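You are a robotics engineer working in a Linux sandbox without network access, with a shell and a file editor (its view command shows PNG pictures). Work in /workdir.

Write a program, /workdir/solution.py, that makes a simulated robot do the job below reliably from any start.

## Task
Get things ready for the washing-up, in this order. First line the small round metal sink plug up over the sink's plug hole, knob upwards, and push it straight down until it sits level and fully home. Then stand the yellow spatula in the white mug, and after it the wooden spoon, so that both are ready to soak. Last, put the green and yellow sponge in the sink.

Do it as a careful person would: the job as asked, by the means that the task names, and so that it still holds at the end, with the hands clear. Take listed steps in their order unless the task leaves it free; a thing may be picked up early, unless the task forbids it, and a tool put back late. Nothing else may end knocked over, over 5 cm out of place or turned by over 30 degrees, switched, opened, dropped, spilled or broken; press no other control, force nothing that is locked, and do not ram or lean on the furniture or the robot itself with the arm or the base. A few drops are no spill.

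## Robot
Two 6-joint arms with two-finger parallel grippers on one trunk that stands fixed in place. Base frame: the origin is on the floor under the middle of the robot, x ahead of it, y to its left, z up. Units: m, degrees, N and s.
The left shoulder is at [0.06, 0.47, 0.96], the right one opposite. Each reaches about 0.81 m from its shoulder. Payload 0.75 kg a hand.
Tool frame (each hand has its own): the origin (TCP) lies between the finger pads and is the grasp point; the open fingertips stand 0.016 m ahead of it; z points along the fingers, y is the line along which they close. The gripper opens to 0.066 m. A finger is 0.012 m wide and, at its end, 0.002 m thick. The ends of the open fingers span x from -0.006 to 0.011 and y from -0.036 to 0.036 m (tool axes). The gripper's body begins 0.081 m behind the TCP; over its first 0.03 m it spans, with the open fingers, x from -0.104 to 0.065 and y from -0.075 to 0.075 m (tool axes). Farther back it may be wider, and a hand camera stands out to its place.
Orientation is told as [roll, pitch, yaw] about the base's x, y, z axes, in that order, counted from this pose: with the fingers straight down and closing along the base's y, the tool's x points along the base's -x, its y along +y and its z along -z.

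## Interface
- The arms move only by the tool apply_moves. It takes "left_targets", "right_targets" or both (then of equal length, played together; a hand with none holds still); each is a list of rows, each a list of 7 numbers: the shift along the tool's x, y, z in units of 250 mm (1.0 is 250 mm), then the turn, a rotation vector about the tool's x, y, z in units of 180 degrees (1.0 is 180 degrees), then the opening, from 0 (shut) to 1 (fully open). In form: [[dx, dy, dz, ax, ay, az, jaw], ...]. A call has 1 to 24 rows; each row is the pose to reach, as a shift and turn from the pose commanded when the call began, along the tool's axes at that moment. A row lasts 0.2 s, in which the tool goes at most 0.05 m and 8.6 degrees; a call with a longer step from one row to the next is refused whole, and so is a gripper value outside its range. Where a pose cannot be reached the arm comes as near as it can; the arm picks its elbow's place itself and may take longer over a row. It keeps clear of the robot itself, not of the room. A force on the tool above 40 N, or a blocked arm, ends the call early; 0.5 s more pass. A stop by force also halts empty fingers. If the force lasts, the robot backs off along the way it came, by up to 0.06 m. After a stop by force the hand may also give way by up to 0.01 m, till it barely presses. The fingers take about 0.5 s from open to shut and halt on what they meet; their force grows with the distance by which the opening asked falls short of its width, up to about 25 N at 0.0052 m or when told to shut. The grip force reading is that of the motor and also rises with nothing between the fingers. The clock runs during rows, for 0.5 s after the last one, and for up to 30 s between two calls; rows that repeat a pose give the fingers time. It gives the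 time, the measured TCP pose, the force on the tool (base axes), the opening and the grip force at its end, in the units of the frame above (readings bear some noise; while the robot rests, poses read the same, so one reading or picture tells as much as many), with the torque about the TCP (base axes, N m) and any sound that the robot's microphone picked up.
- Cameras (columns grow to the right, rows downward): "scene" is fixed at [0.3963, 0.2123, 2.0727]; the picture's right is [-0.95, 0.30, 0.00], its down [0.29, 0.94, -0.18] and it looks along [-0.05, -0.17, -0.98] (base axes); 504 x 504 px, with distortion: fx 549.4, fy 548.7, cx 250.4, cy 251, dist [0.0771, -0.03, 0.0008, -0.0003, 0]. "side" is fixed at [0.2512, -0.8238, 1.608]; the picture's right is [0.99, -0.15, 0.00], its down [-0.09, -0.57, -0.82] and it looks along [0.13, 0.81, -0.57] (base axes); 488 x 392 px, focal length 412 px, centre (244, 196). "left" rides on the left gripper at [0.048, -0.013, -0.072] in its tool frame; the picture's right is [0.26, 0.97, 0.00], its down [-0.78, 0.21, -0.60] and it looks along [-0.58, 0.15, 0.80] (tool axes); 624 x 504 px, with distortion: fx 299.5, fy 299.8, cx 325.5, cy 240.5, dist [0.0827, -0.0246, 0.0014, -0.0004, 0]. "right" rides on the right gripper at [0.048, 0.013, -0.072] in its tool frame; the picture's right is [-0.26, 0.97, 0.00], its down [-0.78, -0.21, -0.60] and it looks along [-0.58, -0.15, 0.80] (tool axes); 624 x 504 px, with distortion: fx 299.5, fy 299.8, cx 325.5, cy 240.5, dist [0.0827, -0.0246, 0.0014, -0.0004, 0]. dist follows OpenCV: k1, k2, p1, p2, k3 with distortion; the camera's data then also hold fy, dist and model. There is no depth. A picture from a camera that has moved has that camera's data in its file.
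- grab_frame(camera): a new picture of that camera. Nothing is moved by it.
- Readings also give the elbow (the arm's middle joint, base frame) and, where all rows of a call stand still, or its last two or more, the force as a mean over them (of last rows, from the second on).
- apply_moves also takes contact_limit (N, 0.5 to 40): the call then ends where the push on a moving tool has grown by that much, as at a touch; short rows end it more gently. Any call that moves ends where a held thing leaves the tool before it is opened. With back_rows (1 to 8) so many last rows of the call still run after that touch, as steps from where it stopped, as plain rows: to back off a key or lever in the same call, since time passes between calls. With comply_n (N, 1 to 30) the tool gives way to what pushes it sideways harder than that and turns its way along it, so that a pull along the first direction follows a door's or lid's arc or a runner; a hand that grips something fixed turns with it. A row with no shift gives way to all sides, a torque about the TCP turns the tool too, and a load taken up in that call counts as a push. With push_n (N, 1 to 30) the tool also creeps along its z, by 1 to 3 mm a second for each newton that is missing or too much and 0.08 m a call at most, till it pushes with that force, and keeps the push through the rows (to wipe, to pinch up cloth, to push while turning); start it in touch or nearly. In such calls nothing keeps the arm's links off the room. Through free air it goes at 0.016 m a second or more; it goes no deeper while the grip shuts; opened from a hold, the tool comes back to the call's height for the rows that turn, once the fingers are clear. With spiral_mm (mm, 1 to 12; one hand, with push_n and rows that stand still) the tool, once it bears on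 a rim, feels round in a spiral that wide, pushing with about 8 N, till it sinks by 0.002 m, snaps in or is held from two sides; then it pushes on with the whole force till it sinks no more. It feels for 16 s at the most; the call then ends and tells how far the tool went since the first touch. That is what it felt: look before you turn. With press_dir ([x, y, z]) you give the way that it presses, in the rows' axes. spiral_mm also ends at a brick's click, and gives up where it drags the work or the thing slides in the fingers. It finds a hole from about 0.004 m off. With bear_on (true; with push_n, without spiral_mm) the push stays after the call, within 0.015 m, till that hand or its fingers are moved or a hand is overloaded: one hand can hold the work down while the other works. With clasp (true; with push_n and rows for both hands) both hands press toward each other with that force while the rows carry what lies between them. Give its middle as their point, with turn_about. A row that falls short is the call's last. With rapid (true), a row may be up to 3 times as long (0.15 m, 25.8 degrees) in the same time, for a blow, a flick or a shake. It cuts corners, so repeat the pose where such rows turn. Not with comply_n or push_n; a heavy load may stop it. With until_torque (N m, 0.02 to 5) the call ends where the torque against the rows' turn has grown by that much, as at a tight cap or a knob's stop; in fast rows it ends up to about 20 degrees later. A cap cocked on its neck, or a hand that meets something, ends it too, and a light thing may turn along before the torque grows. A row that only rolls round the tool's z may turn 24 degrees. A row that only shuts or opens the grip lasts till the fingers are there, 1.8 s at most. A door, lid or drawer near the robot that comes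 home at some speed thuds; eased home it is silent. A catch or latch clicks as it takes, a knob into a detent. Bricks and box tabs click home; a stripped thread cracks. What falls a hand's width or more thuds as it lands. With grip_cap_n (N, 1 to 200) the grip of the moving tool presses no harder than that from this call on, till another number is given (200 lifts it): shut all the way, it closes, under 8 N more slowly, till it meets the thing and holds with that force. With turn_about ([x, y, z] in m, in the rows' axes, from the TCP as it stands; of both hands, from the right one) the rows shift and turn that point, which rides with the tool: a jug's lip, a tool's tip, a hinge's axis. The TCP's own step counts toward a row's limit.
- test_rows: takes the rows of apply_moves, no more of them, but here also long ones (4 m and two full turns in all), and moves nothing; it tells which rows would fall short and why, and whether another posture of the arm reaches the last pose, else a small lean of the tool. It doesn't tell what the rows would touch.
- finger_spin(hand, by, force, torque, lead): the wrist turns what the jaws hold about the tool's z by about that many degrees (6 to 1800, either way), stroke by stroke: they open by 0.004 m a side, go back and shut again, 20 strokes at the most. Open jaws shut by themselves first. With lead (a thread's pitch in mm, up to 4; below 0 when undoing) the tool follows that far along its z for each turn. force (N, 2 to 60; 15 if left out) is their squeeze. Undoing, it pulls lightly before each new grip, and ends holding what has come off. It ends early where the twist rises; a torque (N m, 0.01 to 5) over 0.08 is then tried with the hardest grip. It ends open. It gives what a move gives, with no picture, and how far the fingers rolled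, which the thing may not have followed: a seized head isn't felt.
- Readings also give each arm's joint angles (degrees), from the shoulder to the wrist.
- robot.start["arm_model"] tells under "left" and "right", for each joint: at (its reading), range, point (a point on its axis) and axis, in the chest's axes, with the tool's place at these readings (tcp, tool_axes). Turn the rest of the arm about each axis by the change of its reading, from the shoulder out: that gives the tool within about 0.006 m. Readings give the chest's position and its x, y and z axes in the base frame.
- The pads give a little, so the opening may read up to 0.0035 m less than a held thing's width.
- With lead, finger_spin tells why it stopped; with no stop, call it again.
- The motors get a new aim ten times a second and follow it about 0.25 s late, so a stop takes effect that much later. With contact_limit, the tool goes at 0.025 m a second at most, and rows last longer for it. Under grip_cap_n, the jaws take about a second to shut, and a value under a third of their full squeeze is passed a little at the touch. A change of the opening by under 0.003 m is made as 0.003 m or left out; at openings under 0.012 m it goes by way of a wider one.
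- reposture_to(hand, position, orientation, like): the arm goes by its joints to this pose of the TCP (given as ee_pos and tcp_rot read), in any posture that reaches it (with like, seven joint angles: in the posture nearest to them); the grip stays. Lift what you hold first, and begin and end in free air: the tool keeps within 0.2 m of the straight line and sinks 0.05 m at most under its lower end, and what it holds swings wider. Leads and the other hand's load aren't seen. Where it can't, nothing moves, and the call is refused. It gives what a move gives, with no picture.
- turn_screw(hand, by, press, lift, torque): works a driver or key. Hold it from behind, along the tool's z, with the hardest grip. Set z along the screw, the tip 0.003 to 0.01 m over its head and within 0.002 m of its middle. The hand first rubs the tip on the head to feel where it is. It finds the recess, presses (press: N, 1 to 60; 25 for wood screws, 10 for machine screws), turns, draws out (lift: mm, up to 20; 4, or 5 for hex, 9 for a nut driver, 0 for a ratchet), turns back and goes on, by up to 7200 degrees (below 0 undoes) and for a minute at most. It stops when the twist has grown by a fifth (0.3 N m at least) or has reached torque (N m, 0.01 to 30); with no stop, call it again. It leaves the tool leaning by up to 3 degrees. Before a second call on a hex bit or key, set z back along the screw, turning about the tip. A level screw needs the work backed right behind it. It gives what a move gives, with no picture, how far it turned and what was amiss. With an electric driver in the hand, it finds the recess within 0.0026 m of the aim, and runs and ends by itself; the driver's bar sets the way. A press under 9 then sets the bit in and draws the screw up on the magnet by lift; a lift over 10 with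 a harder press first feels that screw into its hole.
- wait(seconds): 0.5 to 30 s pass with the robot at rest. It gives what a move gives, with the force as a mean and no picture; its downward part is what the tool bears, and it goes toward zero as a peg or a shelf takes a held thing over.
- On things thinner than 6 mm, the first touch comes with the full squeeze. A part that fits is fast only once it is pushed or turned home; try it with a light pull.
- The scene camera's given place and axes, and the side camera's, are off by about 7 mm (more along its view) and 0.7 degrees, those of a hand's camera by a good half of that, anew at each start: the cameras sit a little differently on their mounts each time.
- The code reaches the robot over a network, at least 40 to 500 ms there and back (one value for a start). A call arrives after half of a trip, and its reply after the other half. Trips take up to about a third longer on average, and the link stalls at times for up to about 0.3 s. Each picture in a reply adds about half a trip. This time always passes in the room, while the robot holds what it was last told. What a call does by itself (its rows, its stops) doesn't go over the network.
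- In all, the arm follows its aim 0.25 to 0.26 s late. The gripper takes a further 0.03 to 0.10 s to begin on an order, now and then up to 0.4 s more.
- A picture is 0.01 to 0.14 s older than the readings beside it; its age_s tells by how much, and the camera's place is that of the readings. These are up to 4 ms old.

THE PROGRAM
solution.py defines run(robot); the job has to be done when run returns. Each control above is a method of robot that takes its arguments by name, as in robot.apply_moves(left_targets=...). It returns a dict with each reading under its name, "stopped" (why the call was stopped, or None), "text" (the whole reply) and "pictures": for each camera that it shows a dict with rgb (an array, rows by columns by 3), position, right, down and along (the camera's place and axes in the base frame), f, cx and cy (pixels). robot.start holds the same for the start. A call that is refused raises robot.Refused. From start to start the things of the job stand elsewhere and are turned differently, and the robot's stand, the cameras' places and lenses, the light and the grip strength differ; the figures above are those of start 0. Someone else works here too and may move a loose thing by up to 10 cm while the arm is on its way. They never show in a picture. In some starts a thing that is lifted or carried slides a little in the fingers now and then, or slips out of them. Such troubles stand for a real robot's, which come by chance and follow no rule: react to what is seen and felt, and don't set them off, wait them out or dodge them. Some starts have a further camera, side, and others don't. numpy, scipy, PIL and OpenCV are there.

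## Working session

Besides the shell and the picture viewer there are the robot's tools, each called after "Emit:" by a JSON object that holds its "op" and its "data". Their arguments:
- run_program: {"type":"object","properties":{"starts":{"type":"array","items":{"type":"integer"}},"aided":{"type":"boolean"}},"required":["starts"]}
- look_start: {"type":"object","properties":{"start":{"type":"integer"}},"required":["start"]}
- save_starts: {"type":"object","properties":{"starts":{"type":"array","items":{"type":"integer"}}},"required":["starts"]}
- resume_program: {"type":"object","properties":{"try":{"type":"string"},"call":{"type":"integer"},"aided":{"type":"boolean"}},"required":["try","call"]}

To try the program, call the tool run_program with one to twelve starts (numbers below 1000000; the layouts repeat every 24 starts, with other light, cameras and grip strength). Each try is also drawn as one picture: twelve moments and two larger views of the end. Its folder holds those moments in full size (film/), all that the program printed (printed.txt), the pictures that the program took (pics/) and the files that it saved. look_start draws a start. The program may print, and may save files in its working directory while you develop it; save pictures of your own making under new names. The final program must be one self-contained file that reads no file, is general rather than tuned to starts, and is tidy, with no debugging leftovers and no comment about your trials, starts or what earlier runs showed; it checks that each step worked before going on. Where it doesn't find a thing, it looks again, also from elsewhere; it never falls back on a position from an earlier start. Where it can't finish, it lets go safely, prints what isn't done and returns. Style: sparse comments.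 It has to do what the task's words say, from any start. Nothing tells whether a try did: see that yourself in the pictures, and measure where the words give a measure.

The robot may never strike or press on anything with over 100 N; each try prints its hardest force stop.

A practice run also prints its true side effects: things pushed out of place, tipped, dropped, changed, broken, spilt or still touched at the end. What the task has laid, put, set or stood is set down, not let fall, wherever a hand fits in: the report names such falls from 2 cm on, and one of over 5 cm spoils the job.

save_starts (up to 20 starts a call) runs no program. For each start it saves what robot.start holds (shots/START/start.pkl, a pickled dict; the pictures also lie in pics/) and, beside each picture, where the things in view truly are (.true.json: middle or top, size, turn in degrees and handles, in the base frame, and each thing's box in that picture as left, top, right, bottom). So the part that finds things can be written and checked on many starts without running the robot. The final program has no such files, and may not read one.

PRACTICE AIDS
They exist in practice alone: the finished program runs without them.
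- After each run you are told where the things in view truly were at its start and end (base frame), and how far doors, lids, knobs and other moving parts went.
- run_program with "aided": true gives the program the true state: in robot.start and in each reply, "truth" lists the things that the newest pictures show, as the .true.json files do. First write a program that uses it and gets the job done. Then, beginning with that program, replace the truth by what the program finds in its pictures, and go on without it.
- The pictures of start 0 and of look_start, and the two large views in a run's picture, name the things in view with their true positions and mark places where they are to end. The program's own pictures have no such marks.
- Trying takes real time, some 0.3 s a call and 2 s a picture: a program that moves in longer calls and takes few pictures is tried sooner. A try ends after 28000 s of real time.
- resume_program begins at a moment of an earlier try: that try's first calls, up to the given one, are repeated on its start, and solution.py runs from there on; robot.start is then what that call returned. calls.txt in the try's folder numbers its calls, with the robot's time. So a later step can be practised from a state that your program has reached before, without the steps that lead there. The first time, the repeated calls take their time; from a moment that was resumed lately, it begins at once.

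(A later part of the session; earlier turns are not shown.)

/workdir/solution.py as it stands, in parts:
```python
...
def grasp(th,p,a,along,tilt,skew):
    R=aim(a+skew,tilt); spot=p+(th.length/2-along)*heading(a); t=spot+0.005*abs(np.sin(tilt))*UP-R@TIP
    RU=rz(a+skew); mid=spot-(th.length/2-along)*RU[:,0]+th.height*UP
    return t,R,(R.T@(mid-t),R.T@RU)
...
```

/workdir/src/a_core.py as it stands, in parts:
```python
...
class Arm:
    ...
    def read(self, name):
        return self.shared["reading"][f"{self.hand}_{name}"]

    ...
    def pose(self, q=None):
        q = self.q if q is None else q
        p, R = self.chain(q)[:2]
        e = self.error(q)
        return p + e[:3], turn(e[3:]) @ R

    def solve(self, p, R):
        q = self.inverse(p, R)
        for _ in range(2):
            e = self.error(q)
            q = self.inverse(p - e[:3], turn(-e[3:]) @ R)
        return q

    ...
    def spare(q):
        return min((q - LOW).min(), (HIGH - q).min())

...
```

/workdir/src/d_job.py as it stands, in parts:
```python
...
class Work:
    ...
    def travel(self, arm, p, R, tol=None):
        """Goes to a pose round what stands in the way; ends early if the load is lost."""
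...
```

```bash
            posts = [[p[0], p[1], 0.034, p[2], p[2] + 0.01], [p[0], p[1], 0.01, p[2], p[2] + 0.028]]
        else:
            top = p[2] + thing.height + thing.thick + 0.003
            posts = [[x, y, r, p[2], top] for x, y, _, r in thing.balls(p, rz(angle))]
        self.room.loose[thing] = np.array(posts)

    def forget(self, thing):
        self.places.pop(thing, None)
        self.room.loose.pop(thing, None)

    def spot(self, thing, view, near=None):
        """Looks for a thing in one view, round a place or anywhere on the worktop and in the sink."""
        hole, span = self.room.hole, thing.length / 2 + 0.02
        if near is None:
            grid = Grid(hole + [-0.36 - span, -0.55, 0], hole + [0.25, 0.62 + span, 0], thing.step)
        else:
            grid = Grid(near - 0.14 - span, near + 0.14 + span, thing.step)
        P, found = grid.points(0), []
        close = np.ones(grid.shape, bool) if near is None else norm(P - at(near, 0), axis=-1) < 0.14
        if thing is PLUG:
            close &= norm(P - at(hole, 0), axis=-1) > 0.015
            if MUG in self.places:
                close &= norm(P - at(self.places[MUG][0], 0), axis=-1) > 0.06
        for z, allowed in ((TOP, self.room.on_top(P)), (FLOOR, self.room.inset(P) > 0.01)):
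            if (allowed & close).any() and (near is None or abs(near[2] - z) < 0.05):
                found.append(thing.search(view, grid, z, allowed & close))
        score, p, angle = max(found, key=lambda f: f[0], default=(0, None, None))
        if score < thing.least:
            return False
        fine, turned, fits, seen = thing.refine(view, p, angle, 0.0002)
        if seen < 0.7:
            return False
        if norm(fine - p) < 0.012 and fits > 0.3:
            p, angle = fine, turned
        self.note(thing, p, handle_side(view, p) if thing is MUG else angle)
        return True

    def confirm(self, thing, view, slack=0.001):
        """Measures a thing anew where it was last seen; part of it may be hidden."""
        old, angle = self.places[thing]
        span = thing.length / 2 + 0.045
        grid = Grid(old - span, old + span, 0.002)
        score, p, angle = thing.search(view, grid, old[2], norm(grid.points(old[2]) - old, axis=-1) < 0.02, angle)
        fine, angle, fits, seen = thing.refine(view, p, angle, slack)
        if score < 0.85 * thing.least * max(seen, 0.6) or fits < 0.3 or norm(fine - p) > 0.012:
            return False
        self.note(thing, fine, angle)
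        return True

    def find(self, thing, arm):
        """Looks for a thing from above, then with the arms out of the way, then with a hand's camera."""
        for parked in (False, True):
            if parked:
                self.park(self.other(arm))
                self.park(arm)
            scene = self.overview()
            if thing in self.places and self.spot(thing, scene, self.places[thing][0]):
                return
            if parked and self.spot(thing, scene):
                return
        eye = self.other(arm) if arm.holds() else arm
        eye.grip(OPEN)
        for x, y, z in ((-0.22, 0.3, TOP), (-0.22, 0.5, TOP), (-0.28, 0.1, TOP), (-0.28, -0.12, TOP), (-0.05, 0, FLOOR)):
            target = at(self.room.hole + [x, y, 0], z)
            pose = next(self.vantages(eye, target, (0, 30, -30), (15, 30, 45), (0.34, 0.4)), None)
            if pose:
                self.travel(eye, *pose[:2])
                if self.spot(thing, self.look(eye)):
                    return
        raise Trouble("the " + thing.name + " is not to be seen")
E
python3 - <<'E'
p='/workdir/src/b_see.py'; s=open(p).read()
s=s.replace('''HOLE = Round(''','''def handle_side(view, p):
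    """The heading of the handle of the mug that stands at p."""
    angles = rad(np.arange(0, 360, 6))
    along = np.array([heading(a) for a in angles])[:, None]
    line = p + 0.075 * UP + along * np.linspace(0.052, 0.07, 6)[:, None]
    middle, a, b = (np.log(sample(view.grey, view.project(line + t * cross(UP, along))) + 12)
                    for t in (0, 0.015, -0.015))
    return angles[(middle.min(1) - (a + b).mean(1) / 2 + 0.5 * middle.mean(1)).argmax()]


HOLE = Round(''')
open(p,'w').write(s)
E
cat > src/e_steps.py <<'E'


# ---------------------------------------------------------------- the job

TIP = np.array([0.0034, 0, 0.016])
PAD = np.array([0.0027, 0, 0.009])
TRIES = 7
# Where along it a utensil is best held, and its tip's offset and its lean in the mug, away from the hand.
STANCE = {SPATULA: (0.14, 0.005, rad(11)), SPOON: (0.17, -0.008, rad(-10))}
WIDTHS = {PLUG: (0.014, 0.024), SPATULA: (0.006, 0.019), SPOON: (0.006, 0.016), SPONGE: (0.006, 0.063)}


class Grasp:
    """The tool's pose in the axes of a lying thing, and the thing's pose in the tool's once it is held."""

    def __init__(self, cost, p, R, opening, way, middle, axes):
        self.cost, self.p, self.R, self.opening, self.way = cost, p, R, opening, way
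        self.held = R.T @ (middle - p), R.T @ axes

    def pose(self, foot, angle, back=0.0):
        return foot + rz(angle) @ (self.p + back * self.way), rz(angle) @ self.R


def handle_grasps(thing):
    best = STANCE[thing][0]
    for step, tilt, skew, opening in product(range(-3, 3), (24, 16, 8, 0), (0, 7, -7, 14, -14), (0.036, 0.027)):
        spot = (thing.length / 2 - best - 0.012 * step) * heading(0)
        R, axes = aim(rad(skew), rad(tilt)), rz(rad(skew))
        cost = 0.6 * abs(step) + abs(tilt - 22) / 10 + abs(skew) / 5 + (opening < 0.03)
        yield Grasp(cost, spot + 0.005 * np.sin(rad(tilt)) * UP - R @ TIP, R, opening, UP,
                    spot - axes @ spot + thing.height * UP, axes)


def sponge_grasps():
    for flip, tilt, along in product((0, np.pi), (12, 4, 22), (0, 0.012, -0.012)):
        R = aim(flip, rad(tilt))
        yield Grasp(abs(tilt - 12) / 8 + abs(along) / 0.008, along * heading(0) + 0.008 * UP - R @ TIP, R, OPEN, UP,
                    0.0165 * UP, rz(flip))


def upright(thing, held, tip, side, lean):
    """The tool's pose that has a utensil head down, leaning toward the heading side."""
    x = -np.cos(lean) * UP - np.sin(lean) * heading(side)
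    z = np.sin(lean) * UP - np.cos(lean) * heading(side)
    R = np.c_[x, cross(z, x), z] @ held[1].T
    return tip - x * thing.length / 2 - R @ held[0], R


class Job(Work):
    def __init__(self, robot):
        super().__init__(robot)
        self.leaning = None

    # ---- picking up

    def choose(self, arm, thing, grasps, usable):
        """The cheapest usable grasp, where a lack of room costs too."""
        rated = []
        for grasp in grasps:
            p, R = grasp.pose(*self.places[thing])
            q = arm.solve(p, R)
            spare = min(arm.spare(q), arm.spare(arm.solve(*grasp.pose(*self.places[thing], 0.12))))
            if spare < 0.01:
                continue
            fingers, rest = body(arm, q, grasp.opening)
            room = min(self.room.beside(fingers, (thing,)) + 0.012, self.room.beside(rest, (thing,)),
                       self.room.above(rest))
            if thing in STANCE:
                swung = thing.balls(p + R @ grasp.held[0], R @ grasp.held[1])
                room = min(room, self.room.beside(swung, (thing,)) + 0.018)
            rated.append((grasp.cost + max(0, 0.02 - room) / 0.003 + max(0, 0.3 - spare) / 0.3, room, grasp))
        for _, room, grasp in sorted(rated, key=lambda r: r[0]):
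            if room > -0.004 and usable(grasp):
                return grasp
        raise Trouble("there is no room to take hold of the " + thing.name)

    def pick(self, arm, thing, grasps, usable, heights):
        """Closes in on a thing, looking anew at each height, takes it and lifts it."""
        grasp = self.choose(arm, thing, grasps, usable)
        arm.grip(grasp.opening)
        for height in heights:
            far, old = height == heights[0], self.places[thing]
            if far:
                self.travel(arm, *grasp.pose(*old, height))
            elif arm.go(*grasp.pose(*old, height), 0.7, 0.003):
                return False
            view = self.look(arm, far and old[0][2] > TOP - 0.05)
            if not self.confirm(thing, view, 0.003 if thing is PLUG else 0.001):
                self.spot(thing, view, old[0])
                return False
        p, R = grasp.pose(*self.places[thing])
        stop = arm.go(*grasp.pose(*self.places[thing], heights[-1] / 3), 0.6, 0.0015)
        for _ in range(3):
            stop = stop or arm.go(p - 0.001 * UP, R, 0.4)
            if stop or arm.pose()[0][2] < p[2] + 0.001:
                break
        if stop or not WIDTHS[thing][0] < arm.grip(0) < WIDTHS[thing][1]:
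            arm.grip(grasp.opening)
            arm.shift(0.08 * UP, 0.6)
            return False
        arm.thing, arm.held, arm.taken = thing, grasp.held, (p, R)
        self.room.loose.pop(thing)
        arm.shift(0.04 * UP, 0.5)
        return arm.holds()

    # ---- the plug

    def seat_pose(self, arm, hole):
        """The tool's axes over the hole: as upright as the arm's reach allows."""
        for tilt in range(12, 52, 2):
            R = aim(bearing(hole - arm.shoulder), rad(tilt))
            if arm.solve(hole + 0.022 * UP - R @ PAD, R)[2] > rad(52):
                break
        return R, rad(tilt)

    def knob_grasps(self, arm, tilt):
        for yaw in (0, 20, -20, 45, -45):
            R = aim(bearing(self.places[PLUG][0] - arm.shoulder) + rad(yaw), tilt)
            yield Grasp(abs(yaw) / 20, 0.022 * UP - R @ PAD, R, 0.056, -R[:, 2], np.zeros(3), np.eye(3))

    def plug_offset(self, view, hole):
        """The hole's place, and the plug's offset from it if the plug covers it."""
        hole, _, fits, _ = HOLE.refine(view, hole, 0, 0.002)
        score, p = PLUG.match(view, hole, 0.016)
        return hole, p - hole if score > 0.2 and fits > 0.4 else None

    def seat(self, arm, R):
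        hole, level = self.room.hole, R @ arm.held[1]
        back = -heading(bearing(hole - arm.shoulder))
        aside = 0.05 * UP + 0.085 * R[:, 1] + 0.03 * back
        self.travel(arm, hole - R @ arm.held[0] + aside, R, 0.004)
        if not arm.holds():
            return False
        view = self.look(arm, False)
        score, p, _ = HOLE.search(view, Grid(hole - 0.08, hole + 0.08, 0.0015), FLOOR)
        if score > HOLE.least and norm(p - hole) < 0.02:
            hole = HOLE.refine(view, p, 0, 0.004)[0]
        p = PLUG.match(view, view.tool_p + view.tool_R @ arm.held[0], 0.008)[1]
        arm.held = view.tool_R.T @ (PLUG.refine(view, p, 0, 0.003)[0] - view.tool_p), R.T @ level
        goal = hole - R @ arm.held[0]
        arm.go(goal + 0.04 * UP, R, 0.7)
        arm.go(goal + 0.012 * UP, R, 0.6, 0.0015)
        for _ in range(6):
            arm.go(goal - 0.002 * UP, R, 0.4)
            if not arm.holds():
                return False
            hole, off = self.plug_offset(self.look(arm, False), hole)
            if off is None or norm(off) < 0.002:
                break
            goal = at(arm.pose()[0] - off, goal[2])
            arm.go(goal + 0.005 * UP, R, 0.4, 0.0015)
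        reach = norm((hole - arm.shoulder)[:2])
        push = 0.08 * reach ** 2 * unit(0.25 * back - UP)
        if not arm.nudge(push, (0.1, 0.25, 0.4, 0.55, 0.7, 0.85, 1, 1, 1, 1, 1)):
            arm.nudge(-push - 0.015 * reach * unit(push), (0.15, 0.4, 0.65, 0.85, 1))
        arm.lead = np.zeros(6)
        arm.grip(0.056)
        self.note(PLUG, hole, 0.0)
        arm.shift(-0.06 * R[:, 2], 0.6)
        return True

    def plug(self):
        arm = self.right
        self.calibrate(arm, 4)
        R, tilt = self.seat_pose(arm, self.room.hole)
        near = False
        for _ in range(TRIES):
            if not near:
                self.find(PLUG, arm)
            heights = (0.06,) if near else (0.14, 0.06)
            near = False
            if self.pick(arm, PLUG, self.knob_grasps(arm, tilt), bool, heights) and self.seat(arm, R):
                hole, off = self.plug_offset(self.look(arm, False), self.places[PLUG][0])
                if off is not None:
                    self.note(PLUG, hole + off, 0.0)
                    if norm(off) < 0.003:
                        return
                    near = True
        raise Trouble("the plug is not home")

    # ---- the utensils

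    def stages(self, thing, held, side):
        """The tool's poses over the mug, inside its rim and on its bottom."""
        _, off, lean = STANCE[thing]
        tip = self.places[MUG][0] + off * heading(side)
        return [upright(thing, held, at(tip, z), side, a)
                for z, a in ((RIM + 0.03, 0), (RIM - 0.035, 0), (BOTTOM - 0.001, lean))]

    def postures(self, thing, held, side):
        poses = self.stages(thing, held, side)
        p, R = poses[-1]
        return [self.left.solve(*pose) for pose in poses + [(p - 0.07 * R[:, 2], R)]]

    def side_for(self, thing, held):
        """The heading along which the hand has most room to come to the mug, or None."""
        arm, rated = self.left, []
        ahead = bearing(self.places[MUG][0] - arm.shoulder)
        for yaw in (25, 35, 45, 60, 75, -25, -35, -50):
            side = ahead + rad(yaw)
            postures = self.postures(thing, held, side)
            balls = np.vstack([np.vstack(body(arm, q, 0.04)) for q in postures])
            room = min(self.room.above(balls), self.room.beside(balls, (thing,)))
            if room > 0.006 and min(map(arm.spare, postures)) > 0.03:
                askew = abs(wrap(side - self.leaning)) if thing is SPOON and self.leaning is not None else 0
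                rated.append((abs(yaw - 30) / 40 + max(0, 0.025 - room) / 0.008 + askew, side))
        return min(rated)[1] if rated else None

    def watch(self, coming):
        """Brings the right camera to where it has the mug and what is above it in view."""
        pose = next(self.vantages(self.right, at(self.places[MUG][0], 1.07), (10, 25, -10, 40), (45, 52, 38),
                                  (0.33, 0.38, 0.44), 12, coming), None)
        if pose is None:
            raise Trouble("there is no place from which to watch the mug")
        self.right.grip(OPEN)
        self.travel(self.right, *pose[:2])

    def mask_mug(self, view):
        view.hide(circles(self.places[MUG][0], [(0.042, 0, 0), (0.042, 0.095, 0)])[0])
        return view

    def insert(self, thing):
        arm = self.left
        self.spot(MUG, self.overview(), self.places[MUG][0])
        side = self.side_for(thing, arm.held)
        if side is None:
            return False
        self.travel(arm, *self.stages(thing, arm.held, side)[0])
        if not arm.holds():
            return False
        self.look(arm)
        self.watch(self.postures(thing, arm.held, side))
        for stage, tries in enumerate((5, 3, 3)):
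            for count in range(tries):
                if stage or count:
                    arm.go(*self.stages(thing, arm.held, side)[stage], 0.4, 0.002 if stage < 2 else None)
                view = self.look(self.right)
                if not arm.holds():
                    return False
                if stage == 0 and not self.confirm(MUG, view) and not self.spot(MUG, view, self.places[MUG][0]):
                    return False
                p, R = arm.pose()
                middle, axes, score = thing.in_air(self.mask_mug(view), p + R @ arm.held[0], R @ arm.held[1], p + R @ TIP)
                if score < 0.25:
                    if stage == 0:
                        return False
                    break
                arm.held = R.T @ (middle - p), R.T @ axes
                goal, E = self.stages(thing, arm.held, side)[stage]
                off = thing.axis(middle, axes, 0.0) - thing.axis(goal + E @ arm.held[0], E @ arm.held[1], 0.0)
                near = off[2] < 0.005 if stage == 2 else norm(off[:2]) < 0.004
                if near and norm(turn_of(E @ R.T)) < rad(6):
                    break
        arm.grip(0.045)
        self.forget(thing)
        arm.shift(-0.07 * arm.pose()[1][:, 2], 0.5)
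        return True

    def stands(self, thing, views):
        mug = self.places[MUG][0]
        middle, axes, score = thing.in_mug([self.mask_mug(view) for view in views], mug)
        if score < 0.55:
            return False
        self.room.loose[thing] = np.array([[x, y, r + 0.008, z - 0.015, z + 0.015]
                                           for x, y, z, r in thing.balls(middle, axes) if z > RIM])
        if thing is SPATULA:
            self.leaning = bearing(thing.axis(middle, axes, 0.12) - mug)
        return True

    def stand(self, thing):
        arm = self.left
        self.park(self.right)
        self.calibrate(arm, 3)
        for _ in range(TRIES):
            self.park(self.right)
            self.find(thing, arm)
            self.find(MUG, arm)
            if self.pick(arm, thing, handle_grasps(thing), lambda g: self.side_for(thing, g.held) is not None,
                         (0.12, 0.036)) and self.insert(thing):
                arm.grip(OPEN)
                if self.stands(thing, [self.look(self.right), self.look(arm), self.overview()]):
                    return
            self.put_back(arm)
        raise Trouble("the " + thing.name + " does not stand in the mug")

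    # ---- the sponge

    def spot_in_sink(self, arm, held):
        """The tool's pose that sets the sponge on the sink's floor, clear of the plug and the walls."""
        rated = []
        for x, y, yaw in product((-0.115, -0.1, -0.085, -0.07), (-0.08, -0.055, -0.03, 0.03, 0.055, 0.08), (0, 25, -25)):
            foot = at(self.room.hole + [x, y, 0], FLOOR)
            R = rz(bearing(foot - arm.shoulder) + rad(yaw)) @ held[1].T
            p = foot + 0.0165 * UP - R @ held[0]
            q = arm.solve(p, R)
            if np.hypot(x, y) > 0.108 and arm.spare(q) > 0.1:
                rest = body(arm, q, OPEN)[1]
                rated.append((min(self.room.above(rest), self.room.beside(rest)) - abs(yaw) / 5000, p, R))
        room, p, R = max(rated, key=lambda r: r[0], default=(0, None, None))
        return (p, R) if room > 0.01 else None

    def sponge(self):
        arm = self.right
        self.park(self.left)
        for _ in range(TRIES):
            self.find(SPONGE, arm)
            if self.pick(arm, SPONGE, sponge_grasps(), lambda g: self.spot_in_sink(arm, g.held), (0.13, 0.06, 0.033)):
                p, R = self.spot_in_sink(arm, arm.held)
                self.travel(arm, p + 0.04 * UP, R)
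                if arm.holds():
                    arm.go(p - 0.002 * UP, R, 0.4)
                if arm.holds():
                    arm.grip(OPEN)
                    self.note(SPONGE, at(p + R @ arm.held[0], FLOOR), bearing(R @ arm.held[1][:, 0]))
                    arm.go(p + 0.1 * UP, R, 0.6)
                    self.park(arm)
                    self.find(SPONGE, arm)
                    if self.places[SPONGE][0][2] < TOP - 0.05:
                        return
        raise Trouble("the sponge is not in the sink")

    # ---- giving up

    def put_back(self, arm):
        if arm.holds():
            p, R = arm.taken
            self.travel(arm, p + 0.04 * UP, R)
            arm.go(p, R, 0.4)
            arm.grip(min(OPEN, arm.read("width") + 0.025))
            arm.shift(0.08 * UP, 0.6)

    def leave(self):
        for arm in (self.right, self.left):
            try:
                self.put_back(arm)
                self.park(arm)
            except (Trouble, self.robot.Refused) as trouble:
                print("The", arm.hand, "arm stays where it is:", trouble)


def run(robot):
    job = Job(robot)
    steps = [("plug in the plug hole", job.plug), ("spatula in the mug", lambda: job.stand(SPATULA)),
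             ("wooden spoon in the mug", lambda: job.stand(SPOON)), ("sponge in the sink", job.sponge)]
    try:
        job.begin()
        while steps:
            steps[0][1]()
            steps.pop(0)
    except (Trouble, robot.Refused) as trouble:
        print("Stopped:", trouble)
    job.leave()
    print("Not done: " + ", ".join(name for name, _ in steps) if steps else "All done.")
E
cat > src/dev.py <<'E'

# ---- dev hooks
import pickle as _pk, os as _os, time as _time
np.set_printoptions(precision=4, suppress=True, linewidth=200)
_LOG=open('log.txt','w'); _VIEWS=[]; _W=[]
def log(*a): print(*a,file=_LOG,flush=True)
def keep(tag,v):
    d=dict(v.__dict__); d.pop('grey',None); d['free']=np.packbits(d['free']>0.5); d['tag']=tag; d['rgb']=cv2.imencode('.png',v.rgb)[1]
    _pk.dump(d,open(f'view_{len(_VIEWS):03d}.pkl','wb')); _VIEWS.append(tag); return len(_VIEWS)-1
def _truth(r):
    for t in r.get('truth') or []:
        if t['name'] in ('plug','spatula','wooden spoon','sponge','mug'):
            k=(tuple(t['centre']),t.get('yaw'),t.get('tilt'))
            if _TR.get(t['name'])!=k: _TR[t['name']]=k; log('      TRUE',t['name'],*k)
_TR={}
_look=Work.look
def _look2(self,arm,*a,**k):
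    p0,R0=arm.pose(); v=_look(self,arm,*a,**k); v.q=arm.q; v.other=self.other(arm).pose(); v.held=(self.left.held,self.right.held); v.places={t.name:p for t,p in self.places.items()}; v.width=arm.read('width')
    log('  view',keep(arm.hand,v),arm.hand,'t',self.shared['reading']['time'],'' if arm.mounted else 'UNMOUNTED','fixed',v.fixed,'tcp',v.tool_p,'innov',np.round((v.tool_p-p0)*1000,1),np.round(np.degrees(turn_of(v.tool_R@R0.T)),1)); return v
Work.look=_look2
_ov=Work.overview
def _ov2(self):
    if not _W:
        _W.append(self); g=self.robot.grab_frame
        def g2(**k): r=g(**k); _truth(r); return r
        try: self.robot.grab_frame=g2
        except Exception: pass
    v=_ov(self); v.places={t.name:p for t,p in self.places.items()}; log('  view',keep('scene',v),'scene'); return v
Work.overview=_ov2
_follow=Arm.follow
_MV=[]
def _follow2(self,path,*a,**k):
    path=list(path); q0=self.q; s=_follow(self,path,*a,**k); _MV.append(dict(hand=self.hand,q0=q0,goal=path[-1],n=len(path),q=self.q,F=self.read('contact_force'),T=self.read('ft_torque'),stop=s,t=self.shared['reading']['time'],shoulder=self.shoulder)); _pk.dump(_MV,open('mv.pkl','wb')); p,R=self.chain(path[-1])[:2]; p1,R1=self.chain(self.q)[:2]
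    log('    mv',self.hand[0],self.shared['reading']['time'],'n',len(path),'to',np.round(self.pose()[0],4),'err',np.round((p1-p)*1000,1),'%.1f'%np.degrees(norm(turn_of(R1@R.T))),'q',np.degrees(self.q).round().astype(int),'F',np.round(self.read('contact_force')).astype(int),'w',self.read('width'),s or '')
    return s
Arm.follow=_follow2
_call=Arm.call
def _call2(self,name,**a):
    r=_call(self,name,**a)
    for l in r.get('text','').split('\n'):
        if not l.startswith(('time','left','right','chest','truth','stops so far','(the force','force is')) and l.strip(): log('      |',l[:200])
    if r.get('stopped'): log('  STOP',self.hand,r['time'],r['stopped'])
    return r
Arm.call=_call2
def _wrap(cls,name,fmt):
    f=getattr(cls,name)
    def g(self,*a,**k):
        r=f(self,*a,**k); log('  ',name,fmt(self,a,r)); return r
    setattr(cls,name,g)
_deg=lambda a:'%.0f'%np.degrees(a) if a is not None else None
for _c in (Round,Plug,Long):
    _wrap(_c,'search',lambda s,a,r:'%s %.2f %s %s'%(s.name,r[0],r[1],_deg(r[2])))
for _c in (Round,Long):
    _wrap(_c,'refine',lambda s,a,r:'%s %s %s fits %.2f seen %.2f'%(s.name,r[0],_deg(r[1]),r[2],r[3]))
_wrap(Long,'in_air',lambda s,a,r:'%s %.2f tip %s up %s moved %s %.1f'%(s.name,r[2],s.axis(r[0],r[1],0.),-r[1][:,0],np.round(a[2].T@(r[0]-a[1])*1000,1),np.degrees(turn_of(a[2].T@r[1])[1])))
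_wrap(Long,'in_mug',lambda s,a,r:'%s %.2f tip %s lean %.0f toward %.0f'%(s.name,r[2],np.round((s.axis(r[0],r[1],0.)-a[1])*1000),np.degrees(np.arccos(-r[1][2,0])),np.degrees(bearing(-r[1][:,0]))))
_wrap(Arm,'grip',lambda s,a,r:'%s %s -> %s force %s'%(s.hand,a,r,s.read('grip_force')))
_wrap(Arm,'nudge',lambda s,a,r:'%s F %s at %s'%(a[0],s.read('contact_force'),s.pose()[0]) if norm(a[0]) else '')
_wrap(Job,'choose',lambda s,a,r:'%s cost %.1f p %s tilt %.0f yaw %.0f open %s'%(a[1].name,r.cost,r.p,np.degrees(np.arccos(-r.R[2,2])),np.degrees(bearing(r.R[:,1])-np.pi/2),r.opening))
_wrap(Job,'plug_offset',lambda s,a,r:'%s %s'%(r[0],None if r[1] is None else np.round(r[1]*1000,1)))
_wrap(Work,'route',lambda s,a,r:'%s margin %.3f'%(a[0].hand,r[1]))
for _n in ('pick','seat','insert','stands','confirm','spot'):
    _wrap(Job,_n,lambda s,a,r:'=> %s'%r if r else '=> FAILED')
E
python3 - <<'E'
p='/workdir/vw.py'; s=open(p).read()
s=s.replace("v.__dict__.update(d); v.free","v.__dict__.update(d)\n    if v.rgb.ndim<3: v.rgb=cv2.imdecode(v.rgb,1); v.free=np.unpackbits(v.free)[:v.h*v.w].reshape(v.h,v.w)\n    v.free")
open(p,'w').write(s)
E
cat > u4.py <<'E'
from off import *
import time
for s in range(24):
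    W=world(s,Job); out=f'{s:2d} '
    R,tilt=W.seat_pose(W.right,W.room.hole); q=W.right.solve(W.room.hole+0.022*UP-R@PAD,R); out+='tilt %.0f cl %.0f '%(np.degrees(tilt),1000*W.room.above(body(W.right,q,0.02)[1]))
    for th,A in ((PLUG,W.right),(SPATULA,W.left),(SPOON,W.left),(SPONGE,W.right)):
        t=time.time()
        try:
            g=W.choose(A,th,W.knob_grasps(A,tilt) if th is PLUG else sponge_grasps() if th is SPONGE else handle_grasps(th),bool if th is PLUG else (lambda g:W.spot_in_sink(A,g.held)) if th is SPONGE else lambda g:W.side_for(th,g.held) is not None)
            q=A.solve(*g.pose(*W.places[th])); f,b=body(A,q,g.opening)
            out+='| %s c%.1f x%.0f t%.0f y%.0f o%.0f f%.0f b%.0f '%(th.name[:3],g.cost,1000*(th.length/2-(g.p+g.R@TIP)[0]),np.degrees(np.arccos(-g.R[2,2])),np.degrees(wrap(bearing(g.R[:,1])-np.pi/2)),g.opening*1000,1000*W.room.beside(f,(th,)),1000*W.room.beside(b,(th,)))
            if th in STANCE: out+='d%.0f '%np.degrees(W.side_for(th,g.held)-bearing(W.places[MUG][0]-A.shoulder))
        except Trouble as e: out+='| '+str(e)
        W.forget(th)
    print(out)
E
time python3 u4.py
```

```text
 0 tilt 16 cl 40 | plu c0.0 x49 t16 y56 o56 f30 b93 | spa c2.8 x164 t24 y-7 o36 f25 b21 d25 | spo c0.2 x170 t24 y0 o36 f74 b47 d25 | spo c0.0 x46 t12 y-180 o66 f334 b230 
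 1 tilt 36 cl 28 | plu c0.0 x48 t36 y54 o56 f58 b119 | spa c0.2 x140 t24 y0 o36 f53 b58 d25 | spo c0.6 x170 t16 y0 o36 f77 b53 d25 | spo c0.0 x46 t12 y-180 o66 f316 b245 
 2 tilt 16 cl 40 | plu c0.0 x49 t16 y54 o56 f61 b62 | spa c0.2 x140 t24 y0 o36 f32 b53 d25 | spo c0.2 x170 t24 y0 o36 f85 b57 d25 | spo c0.0 x46 t12 y0 o66 f259 b238 
 3 tilt 12 cl 32 | plu c0.0 x50 t12 y64 o56 f48 b99 | spa c0.2 x140 t24 y0 o36 f50 b80 d25 | spo c0.6 x170 t16 y0 o36 f105 b85 d25 | spo c0.0 x46 t12 y0 o66 f305 b289 
 4 tilt 16 cl 40 | plu c0.0 x49 t16 y58 o56 f61 b80 | spa c0.6 x140 t16 y0 o36 f49 b37 d25 | spo c0.2 x170 t24 y0 o36 f105 b95 d25 | spo c0.0 x46 t12 y0 o66 f256 b229 
 5 tilt 24 cl 57 | plu c0.0 x49 t24 y48 o56 f52 b76 | spa c3.0 x140 t24 y-14 o36 f28 b14 d25 | spo c0.2 x170 t24 y0 o36 f116 b90 d25 | spo c0.0 x46 t12 y-180 o66 f311 b208 
 6 tilt 12 cl 30 | plu c0.0 x50 t12 y52 o56 f38 b52 | spa c0.2 x140 t24 y0 o36 f75 b54 d25 | spo c0.2 x170 t24 y0 o36 f33 b22 d25 | spo c0.0 x46 t12 y0 o66 f255 b234 
 7 tilt 12 cl 32 | plu c0.0 x50 t12 y61 o56 f90 b119 | spa c0.6 x140 t16 y0 o36 f37 b25 d25 | spo c0.2 x170 t24 y0 o36 f106 b81 d25 | spo c0.0 x46 t12 y0 o66 f274 b254 
 8 tilt 12 cl 30 | plu c0.0 x49 t12 y48 o56 f69 b68 | spa c4.8 x116 t0 y7 o36 f14 b3 d35 | spo c0.2 x170 t24 y0 o36 f66 b40 d25 | spo c0.0 x46 t12 y0 o66 f270 b250 
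 9 tilt 30 cl 43 | plu c0.0 x48 t30 y51 o56 f55 b111 | spa c0.2 x140 t24 y0 o36 f37 b66 d25 | spo c0.6 x170 t16 y0 o36 f103 b77 d25 | spo c0.0 x46 t12 y0 o66 f284 b263 
10 tilt 30 cl 43 | plu c0.0 x48 t30 y46 o56 f24 b42 | spa c3.2 x116 t16 y7 o36 f43 b21 d25 | spo c0.2 x170 t24 y0 o36 f113 b86 d25 | spo c0.0 x46 t12 y-180 o66 f275 b223 
11 tilt 12 cl 30 | plu c0.0 x50 t12 y53 o56 f53 b59 | spa c0.6 x140 t16 y0 o36 f29 b22 d25 | spo c0.2 x170 t24 y0 o36 f90 b72 d25 | spo c0.0 x46 t12 y0 o66 f254 b233 
12 tilt 16 cl 40 | plu c0.0 x49 t16 y50 o56 f31 b52 | spa c0.2 x140 t24 y0 o36 f9 b20 d25 | spo c2.0 x158 t8 y0 o36 f42 b22 d25 | spo c0.0 x46 t12 y0 o66 f254 b236 
13 tilt 30 cl 43 | plu c0.0 x48 t30 y52 o56 f76 b74 | spa c0.2 x140 t24 y0 o36 f65 b95 d25 | spo c2.0 x158 t8 y0 o36 f32 b19 d25 | spo c0.0 x46 t12 y0 o66 f250 b229 
14 tilt 12 cl 30 | plu c0.0 x49 t12 y49 o56 f41 b52 | spa c0.2 x140 t24 y0 o36 f65 b50 d25 | spo c0.2 x170 t24 y0 o36 f66 b58 d25 | spo c0.0 x46 t12 y0 o66 f270 b230 
15 tilt 12 cl 32 | plu c0.0 x50 t12 y62 o56 f42 b50 | spa c2.2 x140 t0 y0 o36 f29 b19 d-25 | spo c0.2 x170 t24 y0 o36 f79 b74 d25 | spo c0.0 x46 t12 y0 o66 f214 b203 
16 tilt 30 cl 50 | plu c0.0 x49 t30 y59 o56 f80 b58 | spa c0.2 x140 t24 y0 o36 f47 b34 d25 | spo c0.2 x170 t24 y0 o36 f127 b105 d25 | spo c0.0 x46 t12 y0 o66 f273 b254 
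17 tilt 12 cl 30 | plu c0.0 x50 t12 y55 o56 f65 b67 | spa c0.2 x140 t24 y0 o36 f66 b92 d25 | spo c0.2 x170 t24 y0 o36 f60 b54 d25 | spo c0.0 x46 t12 y0 o66 f271 b251 
18 tilt 16 cl 40 | plu c0.0 x49 t16 y52 o56 f41 b48 | spa c0.2 x140 t24 y0 o36 f30 b43 d25 | spo c0.2 x170 t24 y0 o36 f105 b79 d25 | spo c0.0 x46 t12 y0 o66 f271 b250 
19 tilt 36 cl 28 | plu c0.0 x48 t36 y47 o56 f69 b65 | spa c0.8 x152 t24 y0 o36 f15 b23 d25 | spo c0.2 x170 t24 y0 o36 f95 b74 d25 | spo c0.0 x46 t12 y-180 o66 f314 b225 
20 tilt 12 cl 34 | plu c0.0 x50 t12 y63 o56 f86 b70 | spa c0.2 x140 t24 y0 o36 f49 b69 d25 | spo c0.2 x170 t24 y0 o36 f41 b17 d25 | spo c0.0 x46 t12 y0 o66 f266 b245 
21 tilt 12 cl 30 | plu c0.0 x50 t12 y54 o56 f105 b88 | spa c1.8 x116 t16 y0 o36 f38 b26 d25 | spo c0.2 x170 t24 y0 o36 f107 b91 d25 | spo c0.0 x46 t12 y0 o66 f271 b251 
22 tilt 12 cl 32 | plu c0.0 x50 t12 y61 o56 f79 b64 | spa c1.4 x140 t8 y0 o36 f31 b21 d25 | spo c0.2 x170 t24 y0 o36 f102 b88 d25 | spo c0.0 x46 t12 y0 o66 f240 b231 
23 tilt 16 cl 40 | plu c0.0 x49 t16 y44 o56 f72 b80 | spa c0.2 x140 t24 y0 o36 f59 b54 d25 | there is no room to take hold of the spoon| spo c0.0 x46 t12 y0 o66 f296 b276 
real	0m8.106s
user	0m8.046s
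sys	0m0.085s
```

```bash
cd /workdir; python3 - <<'E'
p='src/e_steps.py'; s=open(p).read()
s=s.replace("arm.solve(*grasp.pose(*self.places[thing], 0.12))","arm.solve(*grasp.pose(*self.places[thing], 0.065))")
s=s.replace('''            if far:
                self.travel(arm, *grasp.pose(*old, height))
''','''            if far:
                while height > 0.065 and arm.spare(arm.solve(*grasp.pose(*old, height))) < 0.01:
                    height -= 0.005
                self.travel(arm, *grasp.pose(*old, height))
''')
open(p,'w').write(s)
E
python3 u4.py | tail -1
cat > mk.sh <<'E'
#!/bin/bash
cat src/a_core.py src/b_see.py src/c_room.py src/d_job.py src/e_steps.py "$@" > solution.py; python3 -m py_compile solution.py
E
./mk.sh src/dev.py
```

```text
23 tilt 16 cl 40 | plu c0.0 x49 t16 y44 o56 f72 b80 | spa c0.2 x140 t24 y0 o36 f59 b54 d25 | spo c2.2 x170 t0 y0 o36 f136 b111 d25 | spo c0.0 x46 t12 y0 o66 f296 b276 
```

Emit:
{"op": "run_program", "data": {"starts": [2], "aided": true}}

```text
start 2: the program ran to its end; ended at 143 s after 102 calls; force stops 0; side effects: none; picture: runs/011_start2/film.png
truly, at the start (base frame, m): plug middle [0.323, -0.105, 0.923], turned 161.0 degrees; kitchen sink plug hole top [0.623, -0.211, 0.74], turned -90.0 degrees; spatula middle [0.418, 0.352, 0.913], turned -173.0 degrees; mug middle [0.496, 0.236, 0.957], turned -102.0 degrees; wooden spoon middle [0.33, 0.15, 0.918], turned -90.0 degrees; sponge middle [0.324, -0.269, 0.926]; sink bowl inside top [0.593, -0.211, 0.74], turned -90.0 degrees; kettle switch middle [0.573, 0.212, 0.948], turned to 0.0 degrees (shut 0.0, open 14.0); kettle lid middle [0.671, 0.264, 1.125], turned to -0.0 degrees (shut 0.0, open 82.0)
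truly, at the end (base frame, m): plug middle [0.639, -0.169, 0.753], turned 132.0 degrees; kitchen sink plug hole top [0.623, -0.211, 0.74], turned -90.0 degrees; spatula middle [0.418, 0.352, 0.913], turned -173.0 degrees; mug middle [0.496, 0.236, 0.957], turned -102.0 degrees; wooden spoon middle [0.33, 0.15, 0.918], turned -90.0 degrees; sponge middle [0.324, -0.269, 0.926]; sink bowl inside top [0.593, -0.211, 0.74], turned -90.0 degrees; milk pan middle [0.414, -0.832, 1.007], turned 160.0 degrees
truly, parts that move: kettle switch turns from 0 (shut) to 14 (open) degrees: 0 at the start, 0 to 0 on the way, 0 at the end; kettle lid turns from 0 (shut) to 82 (open) degrees: -0 at the start, -0 to -0 on the way, -0 at the end; top kitchen unit drawer slides from 0 (shut) to 475 (open) mm: 0 at the start, 0 to 0 on the way, 0 at the end; tap spout turns from 0 (shut) to 60 (open) degrees: 0 at the start, 0 to 0 on the way, 0 at the end; tap lever turns from 0 (shut) to 40 (open) degrees: 0 at the start, 0 to 0 on the way, 0 at the end; second kitchen unit drawer slides from 0 (shut) to 475 (open) mm: 0 at the start, 0 to 0 on the way, 0 at the end; kitchen unit sink cupboard door turns from 0 (shut) to 94 (open) degrees: 0 at the start, 0 to 0 on the way, 0 at the end
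Stopped: there is no room to take hold of the plug
Not done: plug in the plug hole, spatula in the mug, wooden spoon in the mug, sponge in the sink
```

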